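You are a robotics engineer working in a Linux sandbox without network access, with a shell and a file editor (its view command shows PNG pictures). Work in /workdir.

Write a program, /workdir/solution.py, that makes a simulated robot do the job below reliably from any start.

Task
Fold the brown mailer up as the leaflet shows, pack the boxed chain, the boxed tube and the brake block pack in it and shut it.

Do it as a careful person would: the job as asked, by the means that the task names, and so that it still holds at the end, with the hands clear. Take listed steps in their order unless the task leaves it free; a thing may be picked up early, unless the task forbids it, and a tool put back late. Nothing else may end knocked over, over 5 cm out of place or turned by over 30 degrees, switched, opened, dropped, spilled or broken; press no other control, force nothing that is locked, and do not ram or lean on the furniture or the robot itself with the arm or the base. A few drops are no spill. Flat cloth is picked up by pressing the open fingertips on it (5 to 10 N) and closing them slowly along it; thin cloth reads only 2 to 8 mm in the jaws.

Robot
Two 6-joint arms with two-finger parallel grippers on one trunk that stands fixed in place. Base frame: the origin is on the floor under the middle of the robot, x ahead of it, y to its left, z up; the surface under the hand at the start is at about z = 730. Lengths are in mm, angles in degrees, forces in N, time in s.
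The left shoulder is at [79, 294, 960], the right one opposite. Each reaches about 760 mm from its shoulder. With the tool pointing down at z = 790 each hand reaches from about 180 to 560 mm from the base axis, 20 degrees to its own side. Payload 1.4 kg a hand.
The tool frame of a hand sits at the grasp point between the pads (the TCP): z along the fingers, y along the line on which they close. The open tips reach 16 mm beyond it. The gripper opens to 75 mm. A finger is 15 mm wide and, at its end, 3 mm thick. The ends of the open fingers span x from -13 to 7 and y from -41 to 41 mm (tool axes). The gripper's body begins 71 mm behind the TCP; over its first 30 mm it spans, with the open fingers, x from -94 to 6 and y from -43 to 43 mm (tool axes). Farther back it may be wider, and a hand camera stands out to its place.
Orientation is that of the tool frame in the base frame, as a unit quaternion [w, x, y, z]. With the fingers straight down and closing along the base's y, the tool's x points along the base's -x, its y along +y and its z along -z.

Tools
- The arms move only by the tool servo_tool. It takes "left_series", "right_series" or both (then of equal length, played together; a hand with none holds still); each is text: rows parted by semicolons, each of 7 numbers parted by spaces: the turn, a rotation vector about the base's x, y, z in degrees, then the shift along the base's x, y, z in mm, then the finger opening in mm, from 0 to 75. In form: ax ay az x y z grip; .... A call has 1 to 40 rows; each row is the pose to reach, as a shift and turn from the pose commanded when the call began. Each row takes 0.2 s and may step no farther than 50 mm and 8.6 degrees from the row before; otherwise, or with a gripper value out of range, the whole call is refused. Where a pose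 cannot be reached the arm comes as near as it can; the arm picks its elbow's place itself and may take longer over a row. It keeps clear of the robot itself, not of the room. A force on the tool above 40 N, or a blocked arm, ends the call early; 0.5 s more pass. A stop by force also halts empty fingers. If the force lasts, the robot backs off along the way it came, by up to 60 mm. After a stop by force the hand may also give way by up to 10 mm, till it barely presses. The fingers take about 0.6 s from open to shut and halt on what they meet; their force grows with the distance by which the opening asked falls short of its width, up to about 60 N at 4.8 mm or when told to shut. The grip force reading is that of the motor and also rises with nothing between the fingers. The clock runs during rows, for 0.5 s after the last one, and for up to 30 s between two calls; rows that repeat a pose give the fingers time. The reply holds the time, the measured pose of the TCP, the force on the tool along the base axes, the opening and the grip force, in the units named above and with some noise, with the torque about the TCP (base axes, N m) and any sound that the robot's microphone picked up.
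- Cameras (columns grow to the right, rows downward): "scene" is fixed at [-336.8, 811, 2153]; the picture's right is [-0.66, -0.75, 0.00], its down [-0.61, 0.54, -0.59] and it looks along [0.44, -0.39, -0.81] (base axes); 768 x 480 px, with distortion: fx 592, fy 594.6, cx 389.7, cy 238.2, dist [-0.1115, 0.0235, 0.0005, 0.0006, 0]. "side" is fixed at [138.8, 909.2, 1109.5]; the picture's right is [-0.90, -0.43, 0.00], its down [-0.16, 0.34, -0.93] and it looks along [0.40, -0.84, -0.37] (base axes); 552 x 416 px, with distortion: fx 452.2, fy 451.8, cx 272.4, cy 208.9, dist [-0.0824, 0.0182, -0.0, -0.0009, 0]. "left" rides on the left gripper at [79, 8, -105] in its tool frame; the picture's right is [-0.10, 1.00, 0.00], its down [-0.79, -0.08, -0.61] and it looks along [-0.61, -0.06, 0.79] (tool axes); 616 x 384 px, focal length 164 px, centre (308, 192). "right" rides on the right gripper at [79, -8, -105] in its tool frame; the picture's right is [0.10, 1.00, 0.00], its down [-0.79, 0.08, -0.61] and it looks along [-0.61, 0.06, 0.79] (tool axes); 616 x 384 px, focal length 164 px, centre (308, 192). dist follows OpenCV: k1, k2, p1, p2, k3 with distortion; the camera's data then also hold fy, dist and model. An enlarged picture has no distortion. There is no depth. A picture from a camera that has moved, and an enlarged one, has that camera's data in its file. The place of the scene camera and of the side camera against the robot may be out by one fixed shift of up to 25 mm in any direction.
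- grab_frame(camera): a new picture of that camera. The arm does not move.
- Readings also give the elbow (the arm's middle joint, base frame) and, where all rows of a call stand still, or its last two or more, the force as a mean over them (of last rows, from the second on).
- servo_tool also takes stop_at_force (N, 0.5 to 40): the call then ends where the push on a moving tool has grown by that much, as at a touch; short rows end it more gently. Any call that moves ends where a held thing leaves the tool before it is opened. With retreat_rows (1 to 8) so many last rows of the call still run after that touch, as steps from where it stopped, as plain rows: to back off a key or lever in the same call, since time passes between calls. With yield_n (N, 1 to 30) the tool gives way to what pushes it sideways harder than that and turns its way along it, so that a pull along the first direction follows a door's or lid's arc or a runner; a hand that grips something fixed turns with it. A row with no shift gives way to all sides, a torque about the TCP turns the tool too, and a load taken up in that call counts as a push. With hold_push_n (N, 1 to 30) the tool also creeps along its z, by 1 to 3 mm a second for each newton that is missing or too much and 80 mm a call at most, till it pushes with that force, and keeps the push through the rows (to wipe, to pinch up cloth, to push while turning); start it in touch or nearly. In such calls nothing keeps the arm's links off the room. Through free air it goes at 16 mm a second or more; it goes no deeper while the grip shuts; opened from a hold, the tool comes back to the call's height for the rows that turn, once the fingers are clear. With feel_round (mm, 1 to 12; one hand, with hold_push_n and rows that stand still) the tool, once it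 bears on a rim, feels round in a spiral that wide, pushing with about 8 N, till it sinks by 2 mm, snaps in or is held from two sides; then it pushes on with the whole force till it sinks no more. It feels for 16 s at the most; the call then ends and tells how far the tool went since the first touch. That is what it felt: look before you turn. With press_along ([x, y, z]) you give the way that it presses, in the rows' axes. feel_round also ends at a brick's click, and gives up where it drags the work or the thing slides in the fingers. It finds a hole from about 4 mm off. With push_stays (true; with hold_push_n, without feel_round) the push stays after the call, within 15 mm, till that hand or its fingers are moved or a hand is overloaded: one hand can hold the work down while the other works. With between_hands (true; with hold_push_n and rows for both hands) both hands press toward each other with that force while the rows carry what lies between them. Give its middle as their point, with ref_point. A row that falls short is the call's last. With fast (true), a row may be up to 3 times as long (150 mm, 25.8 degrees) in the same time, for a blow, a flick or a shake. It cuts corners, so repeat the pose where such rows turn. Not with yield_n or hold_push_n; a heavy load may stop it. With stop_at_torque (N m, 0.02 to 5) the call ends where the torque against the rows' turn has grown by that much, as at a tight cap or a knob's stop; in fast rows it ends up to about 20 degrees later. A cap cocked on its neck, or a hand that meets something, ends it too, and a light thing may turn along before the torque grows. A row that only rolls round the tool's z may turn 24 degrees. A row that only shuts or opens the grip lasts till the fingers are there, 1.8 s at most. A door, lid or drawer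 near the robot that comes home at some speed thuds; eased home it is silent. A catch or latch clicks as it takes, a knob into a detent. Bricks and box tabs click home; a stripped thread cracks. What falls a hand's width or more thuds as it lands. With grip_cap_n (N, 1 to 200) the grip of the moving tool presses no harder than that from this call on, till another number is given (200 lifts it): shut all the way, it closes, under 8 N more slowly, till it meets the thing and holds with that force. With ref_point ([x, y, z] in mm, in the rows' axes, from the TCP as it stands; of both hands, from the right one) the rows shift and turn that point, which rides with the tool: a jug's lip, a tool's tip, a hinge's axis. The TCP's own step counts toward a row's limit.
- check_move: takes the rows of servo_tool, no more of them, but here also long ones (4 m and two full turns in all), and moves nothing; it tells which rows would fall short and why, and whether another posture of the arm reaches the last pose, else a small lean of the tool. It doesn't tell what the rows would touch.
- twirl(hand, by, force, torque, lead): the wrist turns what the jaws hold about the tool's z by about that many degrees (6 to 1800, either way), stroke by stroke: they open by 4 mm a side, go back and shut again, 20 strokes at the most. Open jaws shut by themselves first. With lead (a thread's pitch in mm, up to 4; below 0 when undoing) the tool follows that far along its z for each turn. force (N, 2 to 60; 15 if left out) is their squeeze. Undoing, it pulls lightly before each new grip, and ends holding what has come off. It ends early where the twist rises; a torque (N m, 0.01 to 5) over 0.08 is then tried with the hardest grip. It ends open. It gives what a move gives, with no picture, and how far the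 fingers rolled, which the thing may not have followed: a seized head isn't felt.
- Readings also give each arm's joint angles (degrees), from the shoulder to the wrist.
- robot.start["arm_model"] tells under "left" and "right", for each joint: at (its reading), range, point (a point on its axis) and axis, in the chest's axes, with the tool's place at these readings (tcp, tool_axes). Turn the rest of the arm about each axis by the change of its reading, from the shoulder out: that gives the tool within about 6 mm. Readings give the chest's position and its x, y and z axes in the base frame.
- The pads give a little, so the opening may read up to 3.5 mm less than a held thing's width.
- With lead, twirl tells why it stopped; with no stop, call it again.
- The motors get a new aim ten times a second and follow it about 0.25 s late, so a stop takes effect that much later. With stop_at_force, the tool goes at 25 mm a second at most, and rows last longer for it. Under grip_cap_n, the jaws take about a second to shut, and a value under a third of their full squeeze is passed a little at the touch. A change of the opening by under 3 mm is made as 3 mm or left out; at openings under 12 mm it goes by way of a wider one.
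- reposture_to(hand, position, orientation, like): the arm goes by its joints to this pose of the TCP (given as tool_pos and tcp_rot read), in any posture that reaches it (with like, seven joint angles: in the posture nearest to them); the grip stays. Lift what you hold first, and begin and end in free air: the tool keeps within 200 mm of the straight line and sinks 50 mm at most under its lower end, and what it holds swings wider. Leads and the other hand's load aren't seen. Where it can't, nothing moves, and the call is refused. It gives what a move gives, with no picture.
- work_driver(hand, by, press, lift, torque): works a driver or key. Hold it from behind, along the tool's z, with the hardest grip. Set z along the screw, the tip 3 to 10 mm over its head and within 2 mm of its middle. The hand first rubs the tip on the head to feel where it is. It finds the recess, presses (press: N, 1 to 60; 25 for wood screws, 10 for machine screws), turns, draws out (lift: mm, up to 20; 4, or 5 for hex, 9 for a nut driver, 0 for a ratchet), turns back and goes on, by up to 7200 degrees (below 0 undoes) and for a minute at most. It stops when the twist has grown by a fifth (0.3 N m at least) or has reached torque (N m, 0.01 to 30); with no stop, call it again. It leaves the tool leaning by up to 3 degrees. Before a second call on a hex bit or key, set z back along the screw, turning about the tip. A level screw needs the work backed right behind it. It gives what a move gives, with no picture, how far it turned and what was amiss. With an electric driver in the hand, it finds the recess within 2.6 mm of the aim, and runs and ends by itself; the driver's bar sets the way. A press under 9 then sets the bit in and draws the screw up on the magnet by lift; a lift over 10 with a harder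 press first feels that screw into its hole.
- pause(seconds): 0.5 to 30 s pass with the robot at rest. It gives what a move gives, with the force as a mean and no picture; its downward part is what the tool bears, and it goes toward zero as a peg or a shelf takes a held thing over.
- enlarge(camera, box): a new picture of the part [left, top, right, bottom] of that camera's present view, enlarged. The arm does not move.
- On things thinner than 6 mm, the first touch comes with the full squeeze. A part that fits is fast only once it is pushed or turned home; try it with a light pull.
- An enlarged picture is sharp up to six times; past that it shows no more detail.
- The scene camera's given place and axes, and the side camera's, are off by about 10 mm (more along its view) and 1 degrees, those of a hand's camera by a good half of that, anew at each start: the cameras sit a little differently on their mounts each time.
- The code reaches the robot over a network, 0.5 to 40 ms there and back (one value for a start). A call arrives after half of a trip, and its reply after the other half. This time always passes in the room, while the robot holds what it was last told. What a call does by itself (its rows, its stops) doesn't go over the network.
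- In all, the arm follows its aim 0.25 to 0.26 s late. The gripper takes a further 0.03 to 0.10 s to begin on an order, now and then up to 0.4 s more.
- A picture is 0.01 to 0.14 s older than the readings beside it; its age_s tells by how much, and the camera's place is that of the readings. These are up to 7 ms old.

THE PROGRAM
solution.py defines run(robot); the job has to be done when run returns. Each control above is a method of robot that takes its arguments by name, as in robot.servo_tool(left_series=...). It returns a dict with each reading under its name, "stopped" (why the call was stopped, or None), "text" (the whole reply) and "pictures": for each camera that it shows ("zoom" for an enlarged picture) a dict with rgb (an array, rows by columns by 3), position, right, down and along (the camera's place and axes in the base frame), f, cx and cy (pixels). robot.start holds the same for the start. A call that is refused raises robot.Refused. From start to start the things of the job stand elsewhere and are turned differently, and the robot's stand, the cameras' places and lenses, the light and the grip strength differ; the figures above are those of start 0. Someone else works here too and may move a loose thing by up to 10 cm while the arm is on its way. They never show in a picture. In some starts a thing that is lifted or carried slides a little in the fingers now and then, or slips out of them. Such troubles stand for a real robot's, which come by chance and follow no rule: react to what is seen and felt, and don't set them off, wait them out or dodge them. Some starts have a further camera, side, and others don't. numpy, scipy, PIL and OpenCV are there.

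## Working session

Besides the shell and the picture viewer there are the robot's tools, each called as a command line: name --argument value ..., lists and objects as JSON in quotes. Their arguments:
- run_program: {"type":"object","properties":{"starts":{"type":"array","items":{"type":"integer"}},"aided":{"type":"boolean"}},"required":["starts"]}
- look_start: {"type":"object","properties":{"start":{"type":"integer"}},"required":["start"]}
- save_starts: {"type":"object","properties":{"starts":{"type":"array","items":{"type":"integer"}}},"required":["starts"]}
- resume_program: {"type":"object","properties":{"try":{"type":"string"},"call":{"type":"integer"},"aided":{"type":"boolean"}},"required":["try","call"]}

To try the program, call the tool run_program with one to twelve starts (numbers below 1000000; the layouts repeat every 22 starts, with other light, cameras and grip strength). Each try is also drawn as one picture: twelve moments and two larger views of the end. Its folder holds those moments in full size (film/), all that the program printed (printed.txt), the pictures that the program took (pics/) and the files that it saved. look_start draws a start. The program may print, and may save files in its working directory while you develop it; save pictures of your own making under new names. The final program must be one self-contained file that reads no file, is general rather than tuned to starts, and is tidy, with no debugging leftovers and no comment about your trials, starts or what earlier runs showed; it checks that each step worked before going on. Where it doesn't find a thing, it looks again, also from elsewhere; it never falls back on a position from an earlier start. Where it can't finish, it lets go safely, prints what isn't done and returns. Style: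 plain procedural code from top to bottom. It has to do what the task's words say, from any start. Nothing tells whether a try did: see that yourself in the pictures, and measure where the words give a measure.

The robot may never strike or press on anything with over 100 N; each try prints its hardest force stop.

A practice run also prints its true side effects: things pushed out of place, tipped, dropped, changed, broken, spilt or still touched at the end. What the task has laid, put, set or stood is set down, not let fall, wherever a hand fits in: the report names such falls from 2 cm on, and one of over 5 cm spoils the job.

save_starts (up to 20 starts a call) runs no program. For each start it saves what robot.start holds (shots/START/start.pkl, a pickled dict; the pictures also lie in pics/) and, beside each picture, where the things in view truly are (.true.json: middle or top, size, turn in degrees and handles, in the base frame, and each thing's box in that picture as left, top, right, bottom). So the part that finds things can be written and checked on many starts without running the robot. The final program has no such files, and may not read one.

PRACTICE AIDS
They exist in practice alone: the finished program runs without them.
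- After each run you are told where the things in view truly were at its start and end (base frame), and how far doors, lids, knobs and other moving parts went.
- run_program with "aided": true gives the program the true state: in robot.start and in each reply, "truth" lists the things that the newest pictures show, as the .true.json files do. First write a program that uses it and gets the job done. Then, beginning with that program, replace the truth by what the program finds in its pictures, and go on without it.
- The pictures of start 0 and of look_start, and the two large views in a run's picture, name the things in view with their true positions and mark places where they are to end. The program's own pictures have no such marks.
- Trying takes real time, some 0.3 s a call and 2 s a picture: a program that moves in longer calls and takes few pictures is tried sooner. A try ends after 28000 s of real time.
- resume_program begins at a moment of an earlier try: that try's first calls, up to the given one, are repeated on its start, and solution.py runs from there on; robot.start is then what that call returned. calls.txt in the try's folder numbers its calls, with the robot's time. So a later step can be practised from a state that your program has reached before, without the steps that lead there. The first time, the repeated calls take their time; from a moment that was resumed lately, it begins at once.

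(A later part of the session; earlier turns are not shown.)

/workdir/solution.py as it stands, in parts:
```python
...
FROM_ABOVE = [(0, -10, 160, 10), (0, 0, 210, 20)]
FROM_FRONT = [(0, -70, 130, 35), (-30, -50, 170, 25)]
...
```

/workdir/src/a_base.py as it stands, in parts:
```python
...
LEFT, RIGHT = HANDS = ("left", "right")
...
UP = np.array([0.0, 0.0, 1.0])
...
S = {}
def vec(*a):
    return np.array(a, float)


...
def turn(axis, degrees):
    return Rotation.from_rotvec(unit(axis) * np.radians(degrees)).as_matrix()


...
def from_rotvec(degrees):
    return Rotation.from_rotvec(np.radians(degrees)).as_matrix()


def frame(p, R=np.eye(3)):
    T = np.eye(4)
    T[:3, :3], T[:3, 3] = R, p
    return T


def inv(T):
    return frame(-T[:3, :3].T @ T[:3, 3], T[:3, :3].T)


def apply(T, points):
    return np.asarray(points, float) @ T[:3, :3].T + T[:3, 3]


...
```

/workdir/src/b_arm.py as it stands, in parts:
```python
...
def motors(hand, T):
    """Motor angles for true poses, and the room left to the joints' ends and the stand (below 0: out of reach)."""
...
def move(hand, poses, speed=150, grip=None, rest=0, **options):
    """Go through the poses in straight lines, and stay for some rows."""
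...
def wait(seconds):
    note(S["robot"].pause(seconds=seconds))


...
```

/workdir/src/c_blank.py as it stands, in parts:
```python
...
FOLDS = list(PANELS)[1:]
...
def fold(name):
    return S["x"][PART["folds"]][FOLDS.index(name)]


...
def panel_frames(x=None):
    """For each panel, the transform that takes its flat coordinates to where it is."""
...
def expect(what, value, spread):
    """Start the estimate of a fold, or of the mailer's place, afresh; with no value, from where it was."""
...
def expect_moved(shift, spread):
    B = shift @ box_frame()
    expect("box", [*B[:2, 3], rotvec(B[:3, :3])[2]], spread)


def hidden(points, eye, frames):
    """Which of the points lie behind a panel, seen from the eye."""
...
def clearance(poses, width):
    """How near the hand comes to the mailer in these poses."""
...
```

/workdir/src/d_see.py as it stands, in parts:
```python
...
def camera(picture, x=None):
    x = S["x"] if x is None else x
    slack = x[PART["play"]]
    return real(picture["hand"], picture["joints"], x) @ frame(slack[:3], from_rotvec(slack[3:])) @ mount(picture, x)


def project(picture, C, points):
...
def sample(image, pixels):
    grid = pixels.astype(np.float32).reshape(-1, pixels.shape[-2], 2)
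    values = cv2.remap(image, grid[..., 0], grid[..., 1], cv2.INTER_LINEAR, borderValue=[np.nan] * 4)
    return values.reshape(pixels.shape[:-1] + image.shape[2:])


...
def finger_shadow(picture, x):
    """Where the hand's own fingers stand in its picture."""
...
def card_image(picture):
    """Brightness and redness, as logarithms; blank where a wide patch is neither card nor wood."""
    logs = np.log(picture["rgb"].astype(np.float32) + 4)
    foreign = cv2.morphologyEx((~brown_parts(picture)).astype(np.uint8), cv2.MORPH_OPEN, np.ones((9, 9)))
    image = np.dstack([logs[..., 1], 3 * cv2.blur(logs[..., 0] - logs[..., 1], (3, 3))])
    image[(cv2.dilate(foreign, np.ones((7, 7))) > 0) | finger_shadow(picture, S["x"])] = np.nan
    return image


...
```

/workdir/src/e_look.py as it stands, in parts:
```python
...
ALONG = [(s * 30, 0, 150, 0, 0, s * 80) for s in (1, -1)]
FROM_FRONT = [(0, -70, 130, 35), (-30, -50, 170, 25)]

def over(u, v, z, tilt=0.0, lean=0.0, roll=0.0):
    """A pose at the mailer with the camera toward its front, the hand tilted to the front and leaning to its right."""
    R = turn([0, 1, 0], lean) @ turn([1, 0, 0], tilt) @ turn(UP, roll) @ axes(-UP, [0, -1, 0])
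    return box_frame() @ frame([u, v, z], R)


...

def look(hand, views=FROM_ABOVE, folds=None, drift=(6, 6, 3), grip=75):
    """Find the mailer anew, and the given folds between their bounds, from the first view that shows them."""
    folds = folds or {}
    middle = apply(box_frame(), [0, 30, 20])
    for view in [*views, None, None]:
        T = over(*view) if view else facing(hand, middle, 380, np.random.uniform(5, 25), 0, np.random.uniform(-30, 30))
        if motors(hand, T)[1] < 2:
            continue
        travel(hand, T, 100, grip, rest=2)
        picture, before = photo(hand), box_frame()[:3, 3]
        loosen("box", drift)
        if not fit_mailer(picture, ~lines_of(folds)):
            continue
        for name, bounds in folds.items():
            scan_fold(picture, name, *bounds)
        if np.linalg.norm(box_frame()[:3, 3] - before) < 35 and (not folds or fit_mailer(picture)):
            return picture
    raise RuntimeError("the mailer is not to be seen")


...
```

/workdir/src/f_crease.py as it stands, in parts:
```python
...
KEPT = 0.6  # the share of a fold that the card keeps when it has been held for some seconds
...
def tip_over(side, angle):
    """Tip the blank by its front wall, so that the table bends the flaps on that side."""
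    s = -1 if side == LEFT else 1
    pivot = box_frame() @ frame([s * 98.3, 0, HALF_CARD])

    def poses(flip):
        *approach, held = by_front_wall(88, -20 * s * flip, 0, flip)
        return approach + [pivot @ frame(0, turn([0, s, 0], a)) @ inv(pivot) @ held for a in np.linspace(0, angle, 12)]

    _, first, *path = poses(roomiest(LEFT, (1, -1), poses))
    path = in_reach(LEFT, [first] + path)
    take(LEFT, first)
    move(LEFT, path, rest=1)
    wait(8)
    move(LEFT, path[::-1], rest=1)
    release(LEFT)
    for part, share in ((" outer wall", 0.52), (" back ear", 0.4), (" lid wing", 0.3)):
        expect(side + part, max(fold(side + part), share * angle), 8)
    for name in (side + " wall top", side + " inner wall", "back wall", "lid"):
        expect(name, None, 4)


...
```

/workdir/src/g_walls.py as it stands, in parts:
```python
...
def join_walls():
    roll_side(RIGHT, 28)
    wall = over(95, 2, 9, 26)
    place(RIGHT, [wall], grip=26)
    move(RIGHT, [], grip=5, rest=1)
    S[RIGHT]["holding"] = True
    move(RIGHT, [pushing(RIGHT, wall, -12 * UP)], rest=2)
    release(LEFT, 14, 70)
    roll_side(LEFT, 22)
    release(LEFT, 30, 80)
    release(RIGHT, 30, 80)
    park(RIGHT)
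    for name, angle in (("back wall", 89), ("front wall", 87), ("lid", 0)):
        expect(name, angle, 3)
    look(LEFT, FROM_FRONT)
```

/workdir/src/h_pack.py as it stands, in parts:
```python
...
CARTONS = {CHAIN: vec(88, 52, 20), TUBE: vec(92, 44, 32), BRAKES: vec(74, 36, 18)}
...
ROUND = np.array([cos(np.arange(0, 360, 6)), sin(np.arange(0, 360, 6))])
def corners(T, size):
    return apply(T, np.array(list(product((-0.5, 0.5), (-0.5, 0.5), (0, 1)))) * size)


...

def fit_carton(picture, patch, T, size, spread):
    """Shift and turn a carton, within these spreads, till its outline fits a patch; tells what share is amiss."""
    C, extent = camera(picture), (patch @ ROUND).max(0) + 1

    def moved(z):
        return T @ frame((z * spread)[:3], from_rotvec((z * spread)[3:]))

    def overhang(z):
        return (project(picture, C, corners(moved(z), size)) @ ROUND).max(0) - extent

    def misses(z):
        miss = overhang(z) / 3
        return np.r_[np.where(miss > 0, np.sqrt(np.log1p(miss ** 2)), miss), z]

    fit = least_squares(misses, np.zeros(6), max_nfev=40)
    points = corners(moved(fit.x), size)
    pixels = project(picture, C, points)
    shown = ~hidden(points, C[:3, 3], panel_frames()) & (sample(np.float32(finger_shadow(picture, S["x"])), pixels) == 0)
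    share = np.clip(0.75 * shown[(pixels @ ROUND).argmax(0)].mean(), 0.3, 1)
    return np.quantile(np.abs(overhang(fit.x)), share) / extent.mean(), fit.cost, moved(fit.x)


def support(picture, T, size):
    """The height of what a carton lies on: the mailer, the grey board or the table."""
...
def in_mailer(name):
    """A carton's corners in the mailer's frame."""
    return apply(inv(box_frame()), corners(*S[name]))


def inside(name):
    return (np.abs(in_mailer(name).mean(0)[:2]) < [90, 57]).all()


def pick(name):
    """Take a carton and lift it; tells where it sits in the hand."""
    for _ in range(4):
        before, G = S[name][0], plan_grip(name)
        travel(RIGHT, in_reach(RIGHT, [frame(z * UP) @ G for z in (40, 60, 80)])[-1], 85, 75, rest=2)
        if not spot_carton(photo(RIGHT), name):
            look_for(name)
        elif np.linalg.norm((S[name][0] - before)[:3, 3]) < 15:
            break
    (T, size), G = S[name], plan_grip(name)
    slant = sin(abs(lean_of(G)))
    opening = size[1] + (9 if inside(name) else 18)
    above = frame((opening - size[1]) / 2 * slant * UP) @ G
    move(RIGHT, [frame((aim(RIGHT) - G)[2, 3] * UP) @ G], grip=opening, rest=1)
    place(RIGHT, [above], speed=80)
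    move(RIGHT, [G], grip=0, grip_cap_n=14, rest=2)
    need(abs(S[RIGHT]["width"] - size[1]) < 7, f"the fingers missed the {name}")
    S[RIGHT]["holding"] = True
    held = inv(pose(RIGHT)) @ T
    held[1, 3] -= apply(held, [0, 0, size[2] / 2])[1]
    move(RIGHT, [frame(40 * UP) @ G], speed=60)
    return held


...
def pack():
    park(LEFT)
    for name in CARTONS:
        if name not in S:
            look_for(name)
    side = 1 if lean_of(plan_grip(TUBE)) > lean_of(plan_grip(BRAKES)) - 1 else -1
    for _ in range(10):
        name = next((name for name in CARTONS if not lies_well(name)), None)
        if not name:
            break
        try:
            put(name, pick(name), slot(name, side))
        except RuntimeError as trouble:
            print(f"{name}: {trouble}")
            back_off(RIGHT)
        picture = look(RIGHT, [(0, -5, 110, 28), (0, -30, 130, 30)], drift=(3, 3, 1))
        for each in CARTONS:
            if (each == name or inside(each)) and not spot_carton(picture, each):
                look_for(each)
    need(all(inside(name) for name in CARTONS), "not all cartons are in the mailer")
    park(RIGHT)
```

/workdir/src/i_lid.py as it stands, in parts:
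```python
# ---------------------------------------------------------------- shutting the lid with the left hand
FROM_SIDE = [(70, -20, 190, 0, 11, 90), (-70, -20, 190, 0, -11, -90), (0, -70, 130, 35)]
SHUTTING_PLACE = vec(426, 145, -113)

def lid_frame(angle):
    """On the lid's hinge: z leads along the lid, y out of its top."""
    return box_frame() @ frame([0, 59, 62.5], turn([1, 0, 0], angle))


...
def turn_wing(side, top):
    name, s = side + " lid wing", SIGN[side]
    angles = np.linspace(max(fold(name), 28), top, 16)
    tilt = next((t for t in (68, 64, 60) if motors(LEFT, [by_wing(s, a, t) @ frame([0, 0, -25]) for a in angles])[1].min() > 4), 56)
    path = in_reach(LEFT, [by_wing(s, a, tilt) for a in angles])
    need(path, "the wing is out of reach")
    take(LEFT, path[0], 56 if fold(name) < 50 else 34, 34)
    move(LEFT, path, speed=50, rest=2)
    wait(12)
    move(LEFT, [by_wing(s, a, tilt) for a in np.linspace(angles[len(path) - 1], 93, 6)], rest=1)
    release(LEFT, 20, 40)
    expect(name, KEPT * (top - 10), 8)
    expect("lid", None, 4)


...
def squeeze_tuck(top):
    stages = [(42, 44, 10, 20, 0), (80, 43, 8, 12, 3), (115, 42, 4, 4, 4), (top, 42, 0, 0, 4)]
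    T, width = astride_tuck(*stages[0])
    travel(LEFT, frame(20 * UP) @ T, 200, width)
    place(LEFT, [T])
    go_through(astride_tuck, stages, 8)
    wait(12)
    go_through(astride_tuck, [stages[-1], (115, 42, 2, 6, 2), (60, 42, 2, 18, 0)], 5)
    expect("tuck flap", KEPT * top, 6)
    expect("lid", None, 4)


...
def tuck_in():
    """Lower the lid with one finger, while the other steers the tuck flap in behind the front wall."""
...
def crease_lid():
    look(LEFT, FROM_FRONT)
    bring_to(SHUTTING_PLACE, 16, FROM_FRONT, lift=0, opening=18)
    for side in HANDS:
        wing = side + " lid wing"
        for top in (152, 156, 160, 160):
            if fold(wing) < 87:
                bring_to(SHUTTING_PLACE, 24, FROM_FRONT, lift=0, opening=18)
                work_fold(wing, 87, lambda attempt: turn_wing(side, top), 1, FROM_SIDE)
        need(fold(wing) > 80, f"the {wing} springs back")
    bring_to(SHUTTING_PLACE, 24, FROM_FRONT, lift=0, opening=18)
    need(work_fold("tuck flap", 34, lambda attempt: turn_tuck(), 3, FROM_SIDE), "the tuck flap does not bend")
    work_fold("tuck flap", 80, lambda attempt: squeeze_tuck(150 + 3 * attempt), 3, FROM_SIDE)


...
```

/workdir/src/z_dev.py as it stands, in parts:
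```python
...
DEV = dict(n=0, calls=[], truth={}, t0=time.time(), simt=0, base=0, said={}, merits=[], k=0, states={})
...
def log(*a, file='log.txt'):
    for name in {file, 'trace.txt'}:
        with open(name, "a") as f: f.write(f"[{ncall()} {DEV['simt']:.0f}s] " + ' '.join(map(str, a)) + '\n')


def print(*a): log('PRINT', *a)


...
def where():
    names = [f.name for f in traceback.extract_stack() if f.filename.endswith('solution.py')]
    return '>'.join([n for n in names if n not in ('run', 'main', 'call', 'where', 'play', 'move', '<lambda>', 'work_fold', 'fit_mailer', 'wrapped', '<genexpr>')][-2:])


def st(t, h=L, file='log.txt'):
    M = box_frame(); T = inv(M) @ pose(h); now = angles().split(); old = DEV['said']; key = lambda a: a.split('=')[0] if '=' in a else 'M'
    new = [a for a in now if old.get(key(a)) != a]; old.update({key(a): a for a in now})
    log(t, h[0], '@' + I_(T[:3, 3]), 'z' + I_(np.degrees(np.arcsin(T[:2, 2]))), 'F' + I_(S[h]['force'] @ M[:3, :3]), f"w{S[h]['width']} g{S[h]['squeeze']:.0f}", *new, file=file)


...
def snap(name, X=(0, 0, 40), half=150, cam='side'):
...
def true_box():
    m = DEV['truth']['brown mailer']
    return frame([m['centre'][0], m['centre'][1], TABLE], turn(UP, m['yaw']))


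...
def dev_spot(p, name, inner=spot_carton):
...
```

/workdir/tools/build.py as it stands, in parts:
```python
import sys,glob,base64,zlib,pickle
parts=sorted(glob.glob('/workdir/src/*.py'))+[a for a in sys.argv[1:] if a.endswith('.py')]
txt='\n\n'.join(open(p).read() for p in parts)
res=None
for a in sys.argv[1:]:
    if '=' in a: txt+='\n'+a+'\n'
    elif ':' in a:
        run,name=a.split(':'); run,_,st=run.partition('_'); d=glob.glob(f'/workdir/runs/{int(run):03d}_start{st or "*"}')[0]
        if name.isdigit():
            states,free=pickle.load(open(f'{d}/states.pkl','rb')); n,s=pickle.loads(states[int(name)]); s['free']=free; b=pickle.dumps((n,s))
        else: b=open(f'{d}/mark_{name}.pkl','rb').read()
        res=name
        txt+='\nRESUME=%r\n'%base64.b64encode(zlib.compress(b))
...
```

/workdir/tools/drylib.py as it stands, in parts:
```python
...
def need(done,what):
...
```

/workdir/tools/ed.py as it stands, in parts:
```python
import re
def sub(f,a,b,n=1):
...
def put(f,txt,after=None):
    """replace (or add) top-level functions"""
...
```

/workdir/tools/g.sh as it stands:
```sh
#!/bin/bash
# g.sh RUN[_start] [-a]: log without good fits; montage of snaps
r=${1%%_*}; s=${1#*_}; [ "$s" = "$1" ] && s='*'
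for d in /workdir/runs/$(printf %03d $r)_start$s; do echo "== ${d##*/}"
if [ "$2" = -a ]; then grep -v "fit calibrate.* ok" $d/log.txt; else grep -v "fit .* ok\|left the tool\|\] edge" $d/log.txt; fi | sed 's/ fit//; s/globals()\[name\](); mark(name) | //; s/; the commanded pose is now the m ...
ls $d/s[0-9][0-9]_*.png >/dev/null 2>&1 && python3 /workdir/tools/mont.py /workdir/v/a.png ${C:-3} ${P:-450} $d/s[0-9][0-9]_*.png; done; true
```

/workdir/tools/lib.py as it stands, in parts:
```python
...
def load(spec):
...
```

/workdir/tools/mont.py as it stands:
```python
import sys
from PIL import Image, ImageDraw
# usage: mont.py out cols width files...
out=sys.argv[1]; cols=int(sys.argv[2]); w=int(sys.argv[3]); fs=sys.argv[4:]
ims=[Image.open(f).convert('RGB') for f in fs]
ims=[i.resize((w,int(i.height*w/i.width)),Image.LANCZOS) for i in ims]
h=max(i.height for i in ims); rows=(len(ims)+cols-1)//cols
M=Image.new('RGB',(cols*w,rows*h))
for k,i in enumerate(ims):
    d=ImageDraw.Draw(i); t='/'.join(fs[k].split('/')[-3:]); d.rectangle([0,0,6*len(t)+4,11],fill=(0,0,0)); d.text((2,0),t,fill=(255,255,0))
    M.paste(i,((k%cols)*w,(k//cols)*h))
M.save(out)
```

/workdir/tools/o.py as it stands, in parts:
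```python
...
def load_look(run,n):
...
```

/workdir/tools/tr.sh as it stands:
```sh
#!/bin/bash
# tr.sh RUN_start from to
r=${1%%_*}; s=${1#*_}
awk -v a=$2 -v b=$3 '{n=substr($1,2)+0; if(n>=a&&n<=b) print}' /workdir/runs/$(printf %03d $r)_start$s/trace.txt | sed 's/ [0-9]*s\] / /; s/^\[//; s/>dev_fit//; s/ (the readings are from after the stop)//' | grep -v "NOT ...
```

View /workdir/v/a.png

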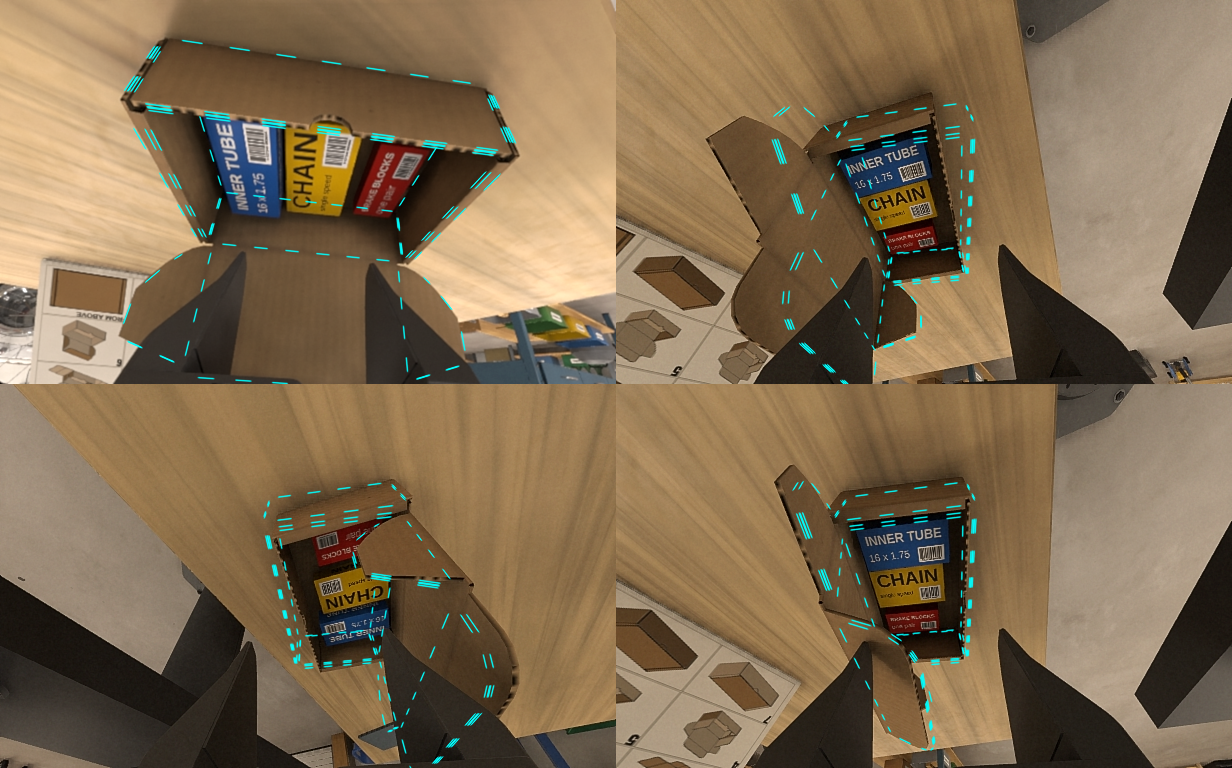

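```bash
cd /workdir && W=140 tools/tr.sh 86_3 431 437; W=140 tools/tr.sh 86_3 593 618 | grep -v "release\|take>travel"; W=140 tools/tr.sh 86_3 646 672 | grep -v "release"
```

```text
431 spot chain at422,-352,739 err-22,-4,0,-1
432 pack>pick r @451,-225,91 z27,-4 F3,6,-1 w69.9 g0
433 pick>place r @451,-226,13 z27,-4 F-2,-3,2 w69.9 g0
434 pick>place r @453,-224,15 z28,-4 F-2,-6,2 w69.9 g0
435 pack>pick r @454,-225,14 z27,-4 F1,4,4 w51.7 g14
436 pack>pick r @451,-227,50 z27,-4 F1,1,-6 w51.7 g13
437 put>travel r @-1,-11,77 z0,28 F0,1,0 w51.7 g13
593 fit look l ok 43/52:0.29 err-12,-1,0
595 take>place l @29,-58,41 z0,2 F1,-1,2 w18.1 g0
596 take>place l @29,-61,39 z0,1 F-5,-2,2 w18.1 g0
597 take>shut_on_card l @30,-61,39 z0,1 F-5,-3,2 w2.5 g57 M429,161,-66
598 bring_to>carry l @-6,-62,40 z1,1 F6,1,1 w2.5 g57 M437,147,-110 FW=88
599 carry>place l @-6,-62,40 z1,1 F5,2,1 w2.5 g56
600 carry>place l @-5,-62,40 z1,1 F0,0,0 w2.5 g58 M438,145,-113
604 look>travel l @0,-71,128 z0,34 F0,-1,-2 w74.8 g0
605 fit look l ok 45/61:0.22 err-11,-1,1 FW=87
607 take>place l @-122,41,131 z55,26 F4,-4,-1 w55.9 g0
608 take>place l @-121,41,132 z55,26 F-5,5,-2 w55.9 g0
609 take>shut_on_card l @-121,40,134 z55,26 F-4,2,0 w2.1 g57 M441,143,-111 BW=90 LLW=27 LID=0
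610 crease_lid>turn_wing l @-83,23,135 z-7,67 F-1,2,-2 w2.1 g57 M451,134,-105 BW=89 LLW=90 LID=2
611 crease_lid>turn_wing l @-54,42,134 z-55,26 F-3,-6,2 w2.1 g57 M453,135,-103 BW=90 LLW=143 LID=1
612 turn_wing>wait l @-54,42,134 z-55,26 F-3,-6,2 w2.1 g57
613 crease_lid>turn_wing l @-88,21,135 z-3,68 F2,-5,0 w2.1 g57 M453,134,-104 LLW=85 LID=0
617 look>travel l @71,-19,191 z-11,0 F-1,-7,-3 w75.0 g0
618 fit look l FAILED 14/56:-0.22 20/47:-0.07 err-26,10,-8 LLW=85 !RLW37/1
646 fit look l ok 34/62:0.05 33/62:0.03 err-13,4,-2 !RLW17/-1
646 fit look l ok 36/65:0.06 33/66:0.01 err-13,4,-2 RLW=105 !RLW105/-1
647 turn_tuck>travel l @0,51,244 z0,12 F0,-7,-3 w50.0 g0
648 turn_tuck>place l @-1,59,211 z0,12 F0,0,3 w50.0 g0
649 turn_tuck>place l @1,63,210 z0,12 F0,-10,-3 w50.0 g0
650 crease_lid>turn_tuck l @0,52,207 z0,12 F0,10,2 w19.9 g0 LID=3
651 turn_tuck>shut_on_card l @0,51,206 z0,11 F1,10,2 w2.1 g57 M454,134,-104 LID=4 TF=7
652 crease_lid>turn_tuck l @0,28,185 z0,76 F0,0,3 w2.1 g57 M454,135,-105 LID=2 TF=75
653 crease_lid>turn_tuck l @0,28,185 z0,76 F-1,2,0 w2.1 g57
654 turn_tuck>wait l @0,28,185 z0,76 F0,0,1 w2.1 g57 FW=90
655 crease_lid>turn_tuck l @-1,35,198 z0,47 F0,-6,0 w2.1 g58 M453,135,-104 LID=3 TF=44
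659 look>travel l @71,-20,191 z-11,0 F-2,-1,1 w75.0 g0
660 fit look l FAILED 21/45:-0.04 21/50:-0.10 err-13,3,-1 TF=44 !RLW105/-1
661 look>travel l @-72,-22,189 z11,0 F0,9,1 w75.0 g0
662 fit look l ok 30/48:0.10 24/37:0.11 err-15,3,-1 !RLW105/-1
662 fit look l ok 33/54:0.11 33/54:0.10 err-15,2,-1 TF=55 !TF55/43 !RLW105/-1
663 squeeze_tuck>travel l @26,54,236 z0,10 F-2,-9,-3 w50.0 g0
664 squeeze_tuck>place l @26,52,214 z0,9 F1,8,2 w50.0 g0 LID=-1 TF=50
665 squeeze_tuck>place l @25,54,214 z0,10 F0,5,2 w50.0 g0 LID=-2 TF=52
666 squeeze_tuck>go_through l @23,59,142 z0,2 F-1,-9,2 w22.7 g4 TF=32
667 squeeze_tuck>wait l @23,59,142 z0,2 F-1,-9,2 w22.7 g3
668 squeeze_tuck>go_through l @24,53,201 z0,3 F-2,-11,-3 w54.4 g0 LID=-1 TF=41
669 look>travel l @68,-18,189 z-11,0 F1,6,2 w75.0 g0 BW=91 LID=9 TF=52
670 fit look l FAILED 16/37:-0.28 20/51:-0.09 err-15,2,-1 TF=90 !LID-2/9 !TF90/52 !RLW105/-1
671 look>travel l @-71,-20,189 z11,0 F1,6,1 w75.0 g0 LID=-1 TF=43
672 fit look l ok 30/51:0.07 25/46:0.03 err-15,4,-1 !TF90/43 !RLW106/-1
672 fit look l ok 35/57:0.11 29/55:0.03 err-15,4,-1 TF=42 !RLW106/-1
```

```bash
cd /workdir && for r in 074 076; do echo == $r; tail -22 runs/${r}_start*/log.txt | cut -c1-150; done; cat exp/e35.py | head -50
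```

```text
== 074
[567 1159s] (78, 50, 0, 75, 2) l @25,-38,79 z0,1 F2,-5,3 w73.3 g0 M434,160,731,-129,t0 BW=91 FW=90 LIW=98 LLW=92 LWT=81 LID=72 RIW=96 RLW=89 ROW=90 RW
[568 1160s] (90, 50, 0, 75, 2) l @25,-38,73 z1,1 F0,-7,18 w73.1 g0 LID=77 TF=100
[571 1162s] pressed l @25,-40,70 z1,1 F-1,-4,26 w72.9 g0 LFE=90
[572 1172s] held l @26,-39,70 z1,1 F-2,-4,26 w73.1 g0 BW=90 LID=78 TF=99
[572 1172s] MARK pressed call 572 real 134 M434,160,731,-129,t0 BW=90 FW=90 LFE=90 LLW=92 LWT=81 LID=78 RIW=96 RLW=89 ROW=90 RWT=83 TF=99
[573 1175s] off l @23,-38,130 z1,1 F-1,2,-3 w73.2 g0 BW=91 LID=48 TF=89
[575 1196s] later l @23,-38,130 z1,1 F0,2,-3 w73.2 g0
[575 1196s] real time 154.34875464439392
== 076
[564 1160s] see half True 36/53 [ 431.9  162.1 -129. ] play [-0.2 -0.  -0.4] {'front wall': 87, 'back wall': 90, 'lid': 27, 'tuck flap': 79, 'left fro
[564 1160s] MARK half call 564 real 90 M433,163,731,-129,t0 BW=91 FW=90 LIW=98 LLW=92 LWT=81 LID=26 RIW=96 RLW=90 ROW=90 RWT=83 TF=83
[567 1165s] on l @15,-6,132 z0,10 F2,-5,0 w75.0 g0 M433,163,731,-129,t0 BW=91 FW=90 LIW=98 LLW=92 LWT=81 LID=26 RIW=96 RLW=90 ROW=90 RWT=83 TF=83
[568 1167s] (np.float64(26.52139415849495), 34, 10, 75, 1) l @16,-18,127 z0,9 F-2,6,-2 w75.0 g0 LID=30
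[569 1169s] (50, 35, 19, 75, 3) l @15,-43,99 z0,17 F-1,6,0 w75.0 g0 LID=53
[570 1171s] (50, 35, 19, 40, 3) l @16,-31,105 z0,16 F3,-5,1 w49.0 g1 M432,163,731,-129,t0 LID=52 TF=97
[573 1174s] (60, 35, 29, 40, 3) l @15,-36,88 z0,26 F-2,4,0 w38.2 g1 LFE=90 LID=65 TF=107
[574 1176s] (69, 35, 38, 40, 3) l @17,-33,81 z1,37 F0,-1,9 w39.6 g2 LID=66 TF=116
[575 1176s] MARK entry call 575 real 116 M432,163,731,-129,t0 BW=91 FW=90 LFE=90 LLW=92 LWT=81 LID=66 RIW=96 RLW=90 ROW=90 RWT=83 TF=116
[576 1177s] (71, 35, 24, 46, 3) l @16,-38,82 z0,23 F2,-3,2 w46.1 g1 LID=68 TF=104
[577 1179s] (73, 35, 15, 62, 3) l @15,-46,80 z0,15 F0,-1,4 w62.1 g1 LID=69 RLW=89
[579 1181s] (80, 35, 5, 70, 3) l @14,-52,76 z0,5 F2,-4,2 w69.9 g1 LID=76 TF=101
[580 1183s] (90, 35, 5, 70, 3) l @16,-52,68 z1,6 F-3,-1,18 w69.7 g0 LID=82 TF=97
[582 1184s] pressed l @16,-51,67 z1,6 F-2,-5,24 w69.7 g0 BW=89 LID=83 TF=95
[583 1194s] held l @16,-51,67 z1,6 F-2,-5,24 w69.7 g0 LID=84
[583 1194s] MARK pressed call 583 real 157 M432,163,731,-129,t0 BW=89 FW=90 LFE=90 LLW=92 LWT=81 LID=84 RIW=96 RLW=89 ROW=90 RWT=83 TF=95
[584 1197s] off l @14,-51,127 z1,6 F-2,4,-2 w69.8 g0 BW=91 LID=65 TF=104
[586 1218s] later l @14,-51,127 z1,6 F-1,5,-2 w69.8 g0
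[586 1218s] real time 176.0084834098816
def main(robot):
    rebegin(robot)
    def A(lid,tuck,reach,lean,spare,f):
        T,w=astride(lid,tuck,reach,lean,1,25,spare)
        return pushing(L,T,f*unit(apply(lid_frame(0),[25,0,0])-apply(T,[0,w/2,0])),[0,w/2,0]),w
    T,w=A(0,42,44,10,20,0); travel(L,frame(20*UP)@T,200,w); place(L,[T]); st('on')
    seq(A,[(0,42,44,10,20,0),(0,80,43,8,12,3),(0,115,42,4,4,4),(0,150,42,0,0,4)],8,snapit=(2,)); wait(12); st('held'); mark('over')
    seq(A,[(0,150,42,0,0,4),(20,130,42,5,0,3),(45,122,42,18,0,3),(60,120,42,28,0,3),(68,116,42,32,0,3)],6,snapit=(2,3)); mark('entry')
    seq(lambda *k:on_lid(*k,1,25),[(68,47,32,49),(70,47,22,54),(73,47,14,62),(80,47,10,66),(90,47,10,66)],snapit=(1,3))
    move(L,[pushing(L,aim(L),-8*UP)],rest=2); st('pressed'); wait(10); st('held'); mark('pressed')
    move(L,[frame(60*UP)@pose(L)],speed=50,rest=3); st('off'); side('off',(0,-20,70),110); wait(20); st('later')
```

```bash
cd /workdir && cat > /tmp/e6.py <<'EOF'
exec(open('/workdir/tools/ed.py').read())
put('h_pack','''
def fit_carton(picture, patch, T, size, spread):
    """Shift and turn a carton, within these spreads, till its outline fits a patch; tells what share is amiss."""
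    C, extent, fingers = camera(picture), (patch @ ROUND).max(0) + 1, np.float32(finger_shadow(picture, S["x"]))

    def moved(z):
        return T @ frame((z * spread)[:3], from_rotvec((z * spread)[3:]))

    def overhang(z):
        return (project(picture, C, corners(moved(z), size)) @ ROUND).max(0) - extent

    def misses(z):
        miss = overhang(z) / 3
        return np.r_[np.where(miss > 0, np.sqrt(np.log1p(miss ** 2)) * np.maximum(shown, 0.1), miss), z]

    z, shown = np.zeros(6), 1
    for _ in range(2):
        fit = least_squares(misses, z, max_nfev=30)
        z, points = fit.x, corners(moved(fit.x), size)
        pixels = project(picture, C, points)
        shown = (~hidden(points, C[:3, 3], panel_frames()) & (sample(fingers, pixels) == 0))[(pixels @ ROUND).argmax(0)]
    return np.quantile(np.abs(overhang(z)), max(0.75 * shown.mean(), 0.3)) / extent.mean(), fit.cost, moved(z)
''')
sub('h_pack','''    move(RIGHT, [G], grip=0, grip_cap_n=14, rest=2)
    need(abs(S[RIGHT]["width"] - size[1]) < 7, f"the fingers missed the {name}")''','''    move(RIGHT, [G], grip=0, grip_cap_n=14, rest=6)
    need(abs(S[RIGHT]["width"] - size[1]) < 7 and S[RIGHT]["squeeze"] > 5, f"the fingers missed the {name}")''')
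sub('h_pack','[(0, -5, 110, 28), (0, -30, 130, 30)]','[(0, -25, 150, 18), (0, -20, 125, 22), (0, -5, 110, 28), (0, -30, 130, 30)]')
sub('f_crease','''(" back ear", 0.4), (" lid wing", 0.3)):''','''(" back ear", 0.4)):''')
sub('f_crease','''side + " inner wall", "back wall", "lid"):''','''side + " inner wall", side + " lid wing", "back wall", "lid"):''')
sub('e_look','def look(hand, views=FROM_ABOVE, folds=None, drift=(6, 6, 3), grip=75):','def look(hand, views=FROM_ABOVE, folds=None, drift=(6, 6, 3)):')
sub('e_look','''    folds = folds or {}
''','''    folds, grip = folds or {}, 0 if fold("back wall") > 45 else 75
''')
sub('e_look','if motors(hand, T)[1] < 2:','if motors(hand, T)[1] < 2 or clearance([T], grip) < 10:')
sub('e_look','FROM_FRONT = [(0, -70, 130, 35), (-30, -50, 170, 25)]','FROM_FRONT = [(0, -45, 185, 5), (-20, -50, 180, 18, 0, -20), (20, -50, 200, 12, 0, 20)]')
sub('d_see','image[(cv2.dilate(foreign, np.ones((7, 7))) > 0)','image[(cv2.erode(foreign, np.ones((11, 11))) > 0)')
sub('i_lid','FROM_SIDE = [(70, -20, 190, 0, 11, 90), (-70, -20, 190, 0, -11, -90), (0, -70, 130, 35)]\n','')
sub('i_lid','FROM_SIDE','FROM_FRONT',9)
sub('i_lid','''    expect(name, KEPT * (top - 10), 8)
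''','''    pivot = lid_frame(0) @ frame([s * 87.4, 0, 0])
    expect_moved(pivot @ frame(0, turn(UP, -s * 6)) @ inv(pivot), [6, 6, 4])
    expect(name, KEPT * (top - 10), 8)
''')
sub('i_lid','for top in (152, 156, 160, 160):','for top in (158, 161, 164, 164):')
sub('i_lid','stages = [(42, 44, 10, 20, 0), (80, 43, 8, 12, 3), (115, 42, 4, 4, 4), (top, 42, 0, 0, 4)]','stages = [(min(fold("tuck flap"), 75), 36, 10, 20, 0), (80, 36, 8, 12, 3), (115, 37, 4, 4, 4), (top, 38, 0, 0, 4)]')
sub('i_lid','(115, 42, 2, 6, 2), (60, 42, 2, 18, 0)]','(115, 38, 2, 6, 2), (60, 38, 2, 18, 0)]')
EOF
python3 /tmp/e6.py; cat > exp/t1.py <<'EOF'
GAUGE = vec(-11, -1, 0)
def truth_fix():
    T = DEV['truth']; m = T['brown mailer']; b = vec(*m['centre'][:2], m['yaw']) + GAUGE; n = len(DEV['calls'])
    if np.abs(b - S['x'][30:33]).max() > 5: expect('box', b, [2, 2, 1]); log('FIXED box')
    for k in FOLDS:
        if k in T and T[k]['call'] >= n - 2 and abs(T[k]['now'] - fold(k)) > 6: expect(k, T[k]['now'], 2); log('FIXED', k)
def look(*a, inner=look, **k):
    p = None
    try: p = inner(*a, **k)
    except RuntimeError as e: log('LOOKFAIL', e)
    truth_fix(); return p
def fixw(): expect('right lid wing', 1, 2); expect('left lid wing', 1, 2)
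def after():
    snap('end', (0, 0, 60), 130); wait(20); st('later')
EOF
cat > /tmp/s.py <<'EOF'
__name__='x'
exec(open('/workdir/tools/o.py').read())
spot=dev_spot.__defaults__[0]
for n in (445,477,496,542,590):
    p,k=load_look('86_3',n); DEV['truth']=k['truth']
    for name in CARTONS:
        t0=time.time()
        if spot(p,name) and inside(name): print(n,name,in_mailer(name).mean(0)[:2],np.abs(in_mailer(name)[:,0]).max().round(),apply(inv(true_box()),k['truth'][name]['centre'])[:2],round(time.time()-t0,1))
for spec in ('86_3:590','86_2:220'):
    load(spec)
    for n,a in (('back wall',90),('right lid wing',0)): expect(n,a,1)
    print([(motors(R,over(*v))[1].round(),clearance([over(*v)],0).round()) for v in [(0, -25, 150, 18), (0, -20, 125, 22), (0, -5, 110, 28)]],[(motors(L,over(*v))[1].round(),clearance([over(*v)],0).round()) for v in FROM_FRONT])
EOF
python3 /tmp/s.py | sed 's/np.float64//g'; python3 tools/build.py exp/t1.py fixw,crease_lid,shut_lid,after 86_3:pack
```

```text
445 boxed chain [-2.  12.2] 29.0 [-1.8  3.1] 0.5
477 boxed chain [-2.5 13.1] 29.0 [-1.8  3.1] 0.5
477 boxed tube [52.8  8.8] 75.0 [52.4  3.6] 0.4
496 boxed chain [-1.   3.4] 30.0 [-1.8  3.1] 0.6
542 boxed chain [-2.3 11.2] 29.0 [-2.   5.3] 0.3
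542 boxed tube [52.2  8.6] 75.0 [52.7  2.8] 0.6
542 brake block pack [-60.   11.4] 78.0 [-58.6   8.6] 0.5
590 boxed chain [-1.7  9.9] 29.0 [-0.7  5.8] 0.6
590 boxed tube [52.4  7.6] 75.0 [51.9  1. ] 0.6
590 brake block pack [-60.6  13.1] 79.0 [-58.6   8.6] 0.2
[((-42.0), (24.0)), ((-23.0), (22.0)), ((5.0), (17.0))] [((25.0), (36.0)), ((37.0), (58.0)), ((27.0), (63.0))]
[((-26.0), (20.0)), ((6.0), (17.0)), ((20.0), (13.0))] [((24.0), (34.0)), ((31.0), (55.0)), ((24.0), (61.0))]
resume 086_start3 591
```

resume_program --try "086_start3" --call 591 --aided true

```text
start 3: the program ran to its end; ended at 1486 s after 103 calls; force stops 0; side effects: none; picture: runs/087_start3/film.png
truly, at the start (base frame, mm): brown mailer middle [404.0, -5.0, 731.0], turned -103.0 degrees; boxed chain middle [444.0, -348.0, 749.0], turned 108.0 degrees; brown mailer inside top [408.0, -6.0, 733.0], turned -103.0 degrees; boxed tube middle [366.0, -371.0, 755.0], turned 105.0 degrees; brake block pack middle [517.0, -326.0, 748.0], turned 107.0 degrees; brown mailer front wall middle [317.0, 15.0, 731.0], turned to 0.0 degrees (shut 90.0, open 0.0); brown mailer right front ear middle [290.0, -103.0, 731.0], turned to -0.0 degrees (shut 90.0, open 0.0); bicycle spares board middle [443.0, -348.0, 734.0], turned 107.0 degrees; brown mailer right inner wall middle [359.0, -196.0, 731.0], turned to 0.0 degrees (shut 90.0, open 0.0); brown mailer left front ear middle [346.0, 133.0, 731.0], turned to -0.0 degrees (shut 90.0, open 0.0); brown mailer right outer wall middle [374.0, -131.0, 731.0], turned to -0.0 degrees (shut 90.0, open 0.0); brown mailer right wall top middle [366.0, -164.0, 731.0], turned to 0.0 degrees (shut 90.0, open 0.0); brown mailer left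 outer wall middle [434.0, 120.0, 731.0], turned to -0.0 degrees (shut 90.0, open 0.0); brown mailer back wall middle [491.0, -26.0, 731.0], turned to -0.0 degrees (shut 90.0, open 0.0); brown mailer left wall top middle [441.0, 153.0, 731.0], turned to 0.0 degrees (shut 90.0, open 0.0); brown mailer right back ear middle [462.0, -144.0, 731.0], turned to 0.0 degrees (shut 90.0, open 0.0)
truly, at the end (base frame, mm): brown mailer middle [447.0, 140.0, 731.0], turned -114.0 degrees; boxed chain middle [452.0, 142.0, 743.0], turned 157.0 degrees; boxed tube middle [426.0, 95.0, 749.0], turned 157.0 degrees; brake block pack middle [477.0, 195.0, 742.0], turned 156.0 degrees; brown mailer lid middle [447.0, 140.0, 791.0], turned to 90.9 degrees (shut 90.0, open 0.0); brown mailer front wall middle [393.0, 164.0, 762.0], turned to 89.4 degrees (shut 90.0, open 0.0); brown mailer tuck flap middle [395.0, 163.0, 762.0], turned to 88.8 degrees (shut 90.0, open 0.0); brown mailer right wall top middle [408.0, 53.0, 793.0], turned to 81.8 degrees (shut 90.0, open 0.0); brown mailer left wall top middle [485.0, 227.0, 793.0], turned to 81.9 degrees (shut 90.0, open 0.0); brown mailer right lid wing middle [412.0, 60.0, 768.0], turned to 89.6 degrees (shut 90.0, open 0.0); brown mailer left lid wing middle [482.0, 220.0, 768.0], turned to 89.0 degrees (shut 90.0, open 0.0); brown mailer right front ear middle [378.0, 66.0, 761.0], turned to 89.5 degrees (shut 90.0, open 0.0); brown mailer left front ear middle [455.0, 240.0, 761.0], turned to 89.5 degrees (shut 90.0, open 0.0); brown mailer right inner wall middle [410.0, 56.0, 763.0], turned to 97.5 degrees (shut 90.0, open 0.0); brown mailer left inner wall middle [484.0, 224.0, 763.0], turned to 97.3 degrees (shut 90.0, open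 0.0); brown mailer back wall middle [500.0, 116.0, 762.0], turned to 91.0 degrees (shut 90.0, open 0.0)
truly, parts that move: brown mailer front wall turns from 90 (shut) to 0 (open) degrees: 0 at the start, 0 to 129.9 on the way, 89.4 at the end; brown mailer right front ear turns from 90 (shut) to 0 (open) degrees: -0 at the start, -0.1 to 148.7 on the way, 89.5 at the end; brown mailer right inner wall turns from 90 (shut) to 0 (open) degrees: 0 at the start, 0 to 99.7 on the way, 97.5 at the end; brown mailer left front ear turns from 90 (shut) to 0 (open) degrees: -0 at the start, -0.4 to 149.4 on the way, 89.5 at the end; brown mailer right outer wall turns from 90 (shut) to 0 (open) degrees: -0 at the start, -0 to 90.4 on the way, 89.6 at the end; brown mailer right wall top turns from 90 (shut) to 0 (open) degrees: 0 at the start, 0 to 99.7 on the way, 81.8 at the end; brown mailer left outer wall turns from 90 (shut) to 0 (open) degrees: -0 at the start, -0 to 90.4 on the way, 89.6 at the end; brown mailer back wall turns from 90 (shut) to 0 (open) degrees: -0 at the start, -0.1 to 91.2 on the way, 91 at the end
```

```bash
cd /workdir && W=170 tools/g.sh 87 -a
```

```text
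== 087_start3
[591 1171s] MARK fixw real 1297 M430,162,-66 BW=89 FW=89 LBE=90 LFE=90 LIW=97 LOW=90 LWT=82
[593 1174s] look l ok 83/101:0.32 err-9,0,-1 FW=89 BW=89 LFE=90 LBE=90 LOW=90 LWT=80 LIW=97 LLW=2 RFE=90 RBE=90 ROW=90 RWT=81 RIW=98 RLW=4
[605 1191s] look l ok 85/104:0.32 err-10,0,0
[618 1238s] look l ok 69/86:0.31 err-11,0,0 LID=1 LLW=89
[618 1238s] look l ok 81/101:0.31 err-11,0,0 LLW=87
[631 1280s] look l ok 70/91:0.27 err-10,-1,-1 RLW=89
[631 1280s] look l ok 79/101:0.29 err-10,-1,-1
[643 1298s] look l ok 84/105:0.31 err-11,1,0
[657 1331s] look l ok 80/101:0.30 err-12,0,0 LID=4 TF=44
[657 1331s] look l ok 83/107:0.28 err-12,0,0 TF=38 !TF38/43
[665 1362s] look l ok 70/91:0.28 err-11,-1,0 LID=1 TF=90
[665 1362s] look l ok 88/111:0.30 err-12,-1,0 TF=86
[665 1362s] MARK crease_lid real 1628 M448,140,-114 FW=89 LFE=90 LIW=97 LLW=87 LWT=82 LID=-1 RFE=90 RIW=98 RLW=90 RWT=82 TF=89
[672 1388s] look l ok 44/58:0.23 err-11,0,0 LID=30 !LID30/37
[672 1388s] look l ok 60/76:0.28 err-12,0,0 LID=40 TF=82 !TF82/88
[676 1403s] STOPPED go_through>keep stopped in row 36 (left hand): the held thing left the tool
[682 1427s] look l ok 62/75:0.31 err-11,-1,0 LID=88 TF=90 !LID88/78 !TF90/99
[682 1427s] look l ok 81/97:0.33 err-11,-1,0 LID=81 TF=86 !TF86/99
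[682 1427s] FIXED tuck flap
[691 1464s] look l ok 60/72:0.32 err-12,-1,0 LID=88 TF=90
[691 1464s] look l ok 80/95:0.35 err-12,-1,0 LID=95
[691 1464s] MARK shut_lid real 1770 M447,140,-114 FW=89 LFE=90 LIW=97 LLW=89 LWT=82 LID=91 RFE=90 RIW=98 RLW=90 RWT=82 TF=89
[694 1486s] later l @0,-45,186 z0,5 F1,-8,-2 w0.0 g44
[694 1486s] MARK after real 1788 M447,140,-114 FW=89 LFE=90 LIW=97 LLW=89 LWT=82 LID=91 RFE=90 RIW=98 RLW=90 RWT=82 TF=89
[694 1486s] real time 1788
```

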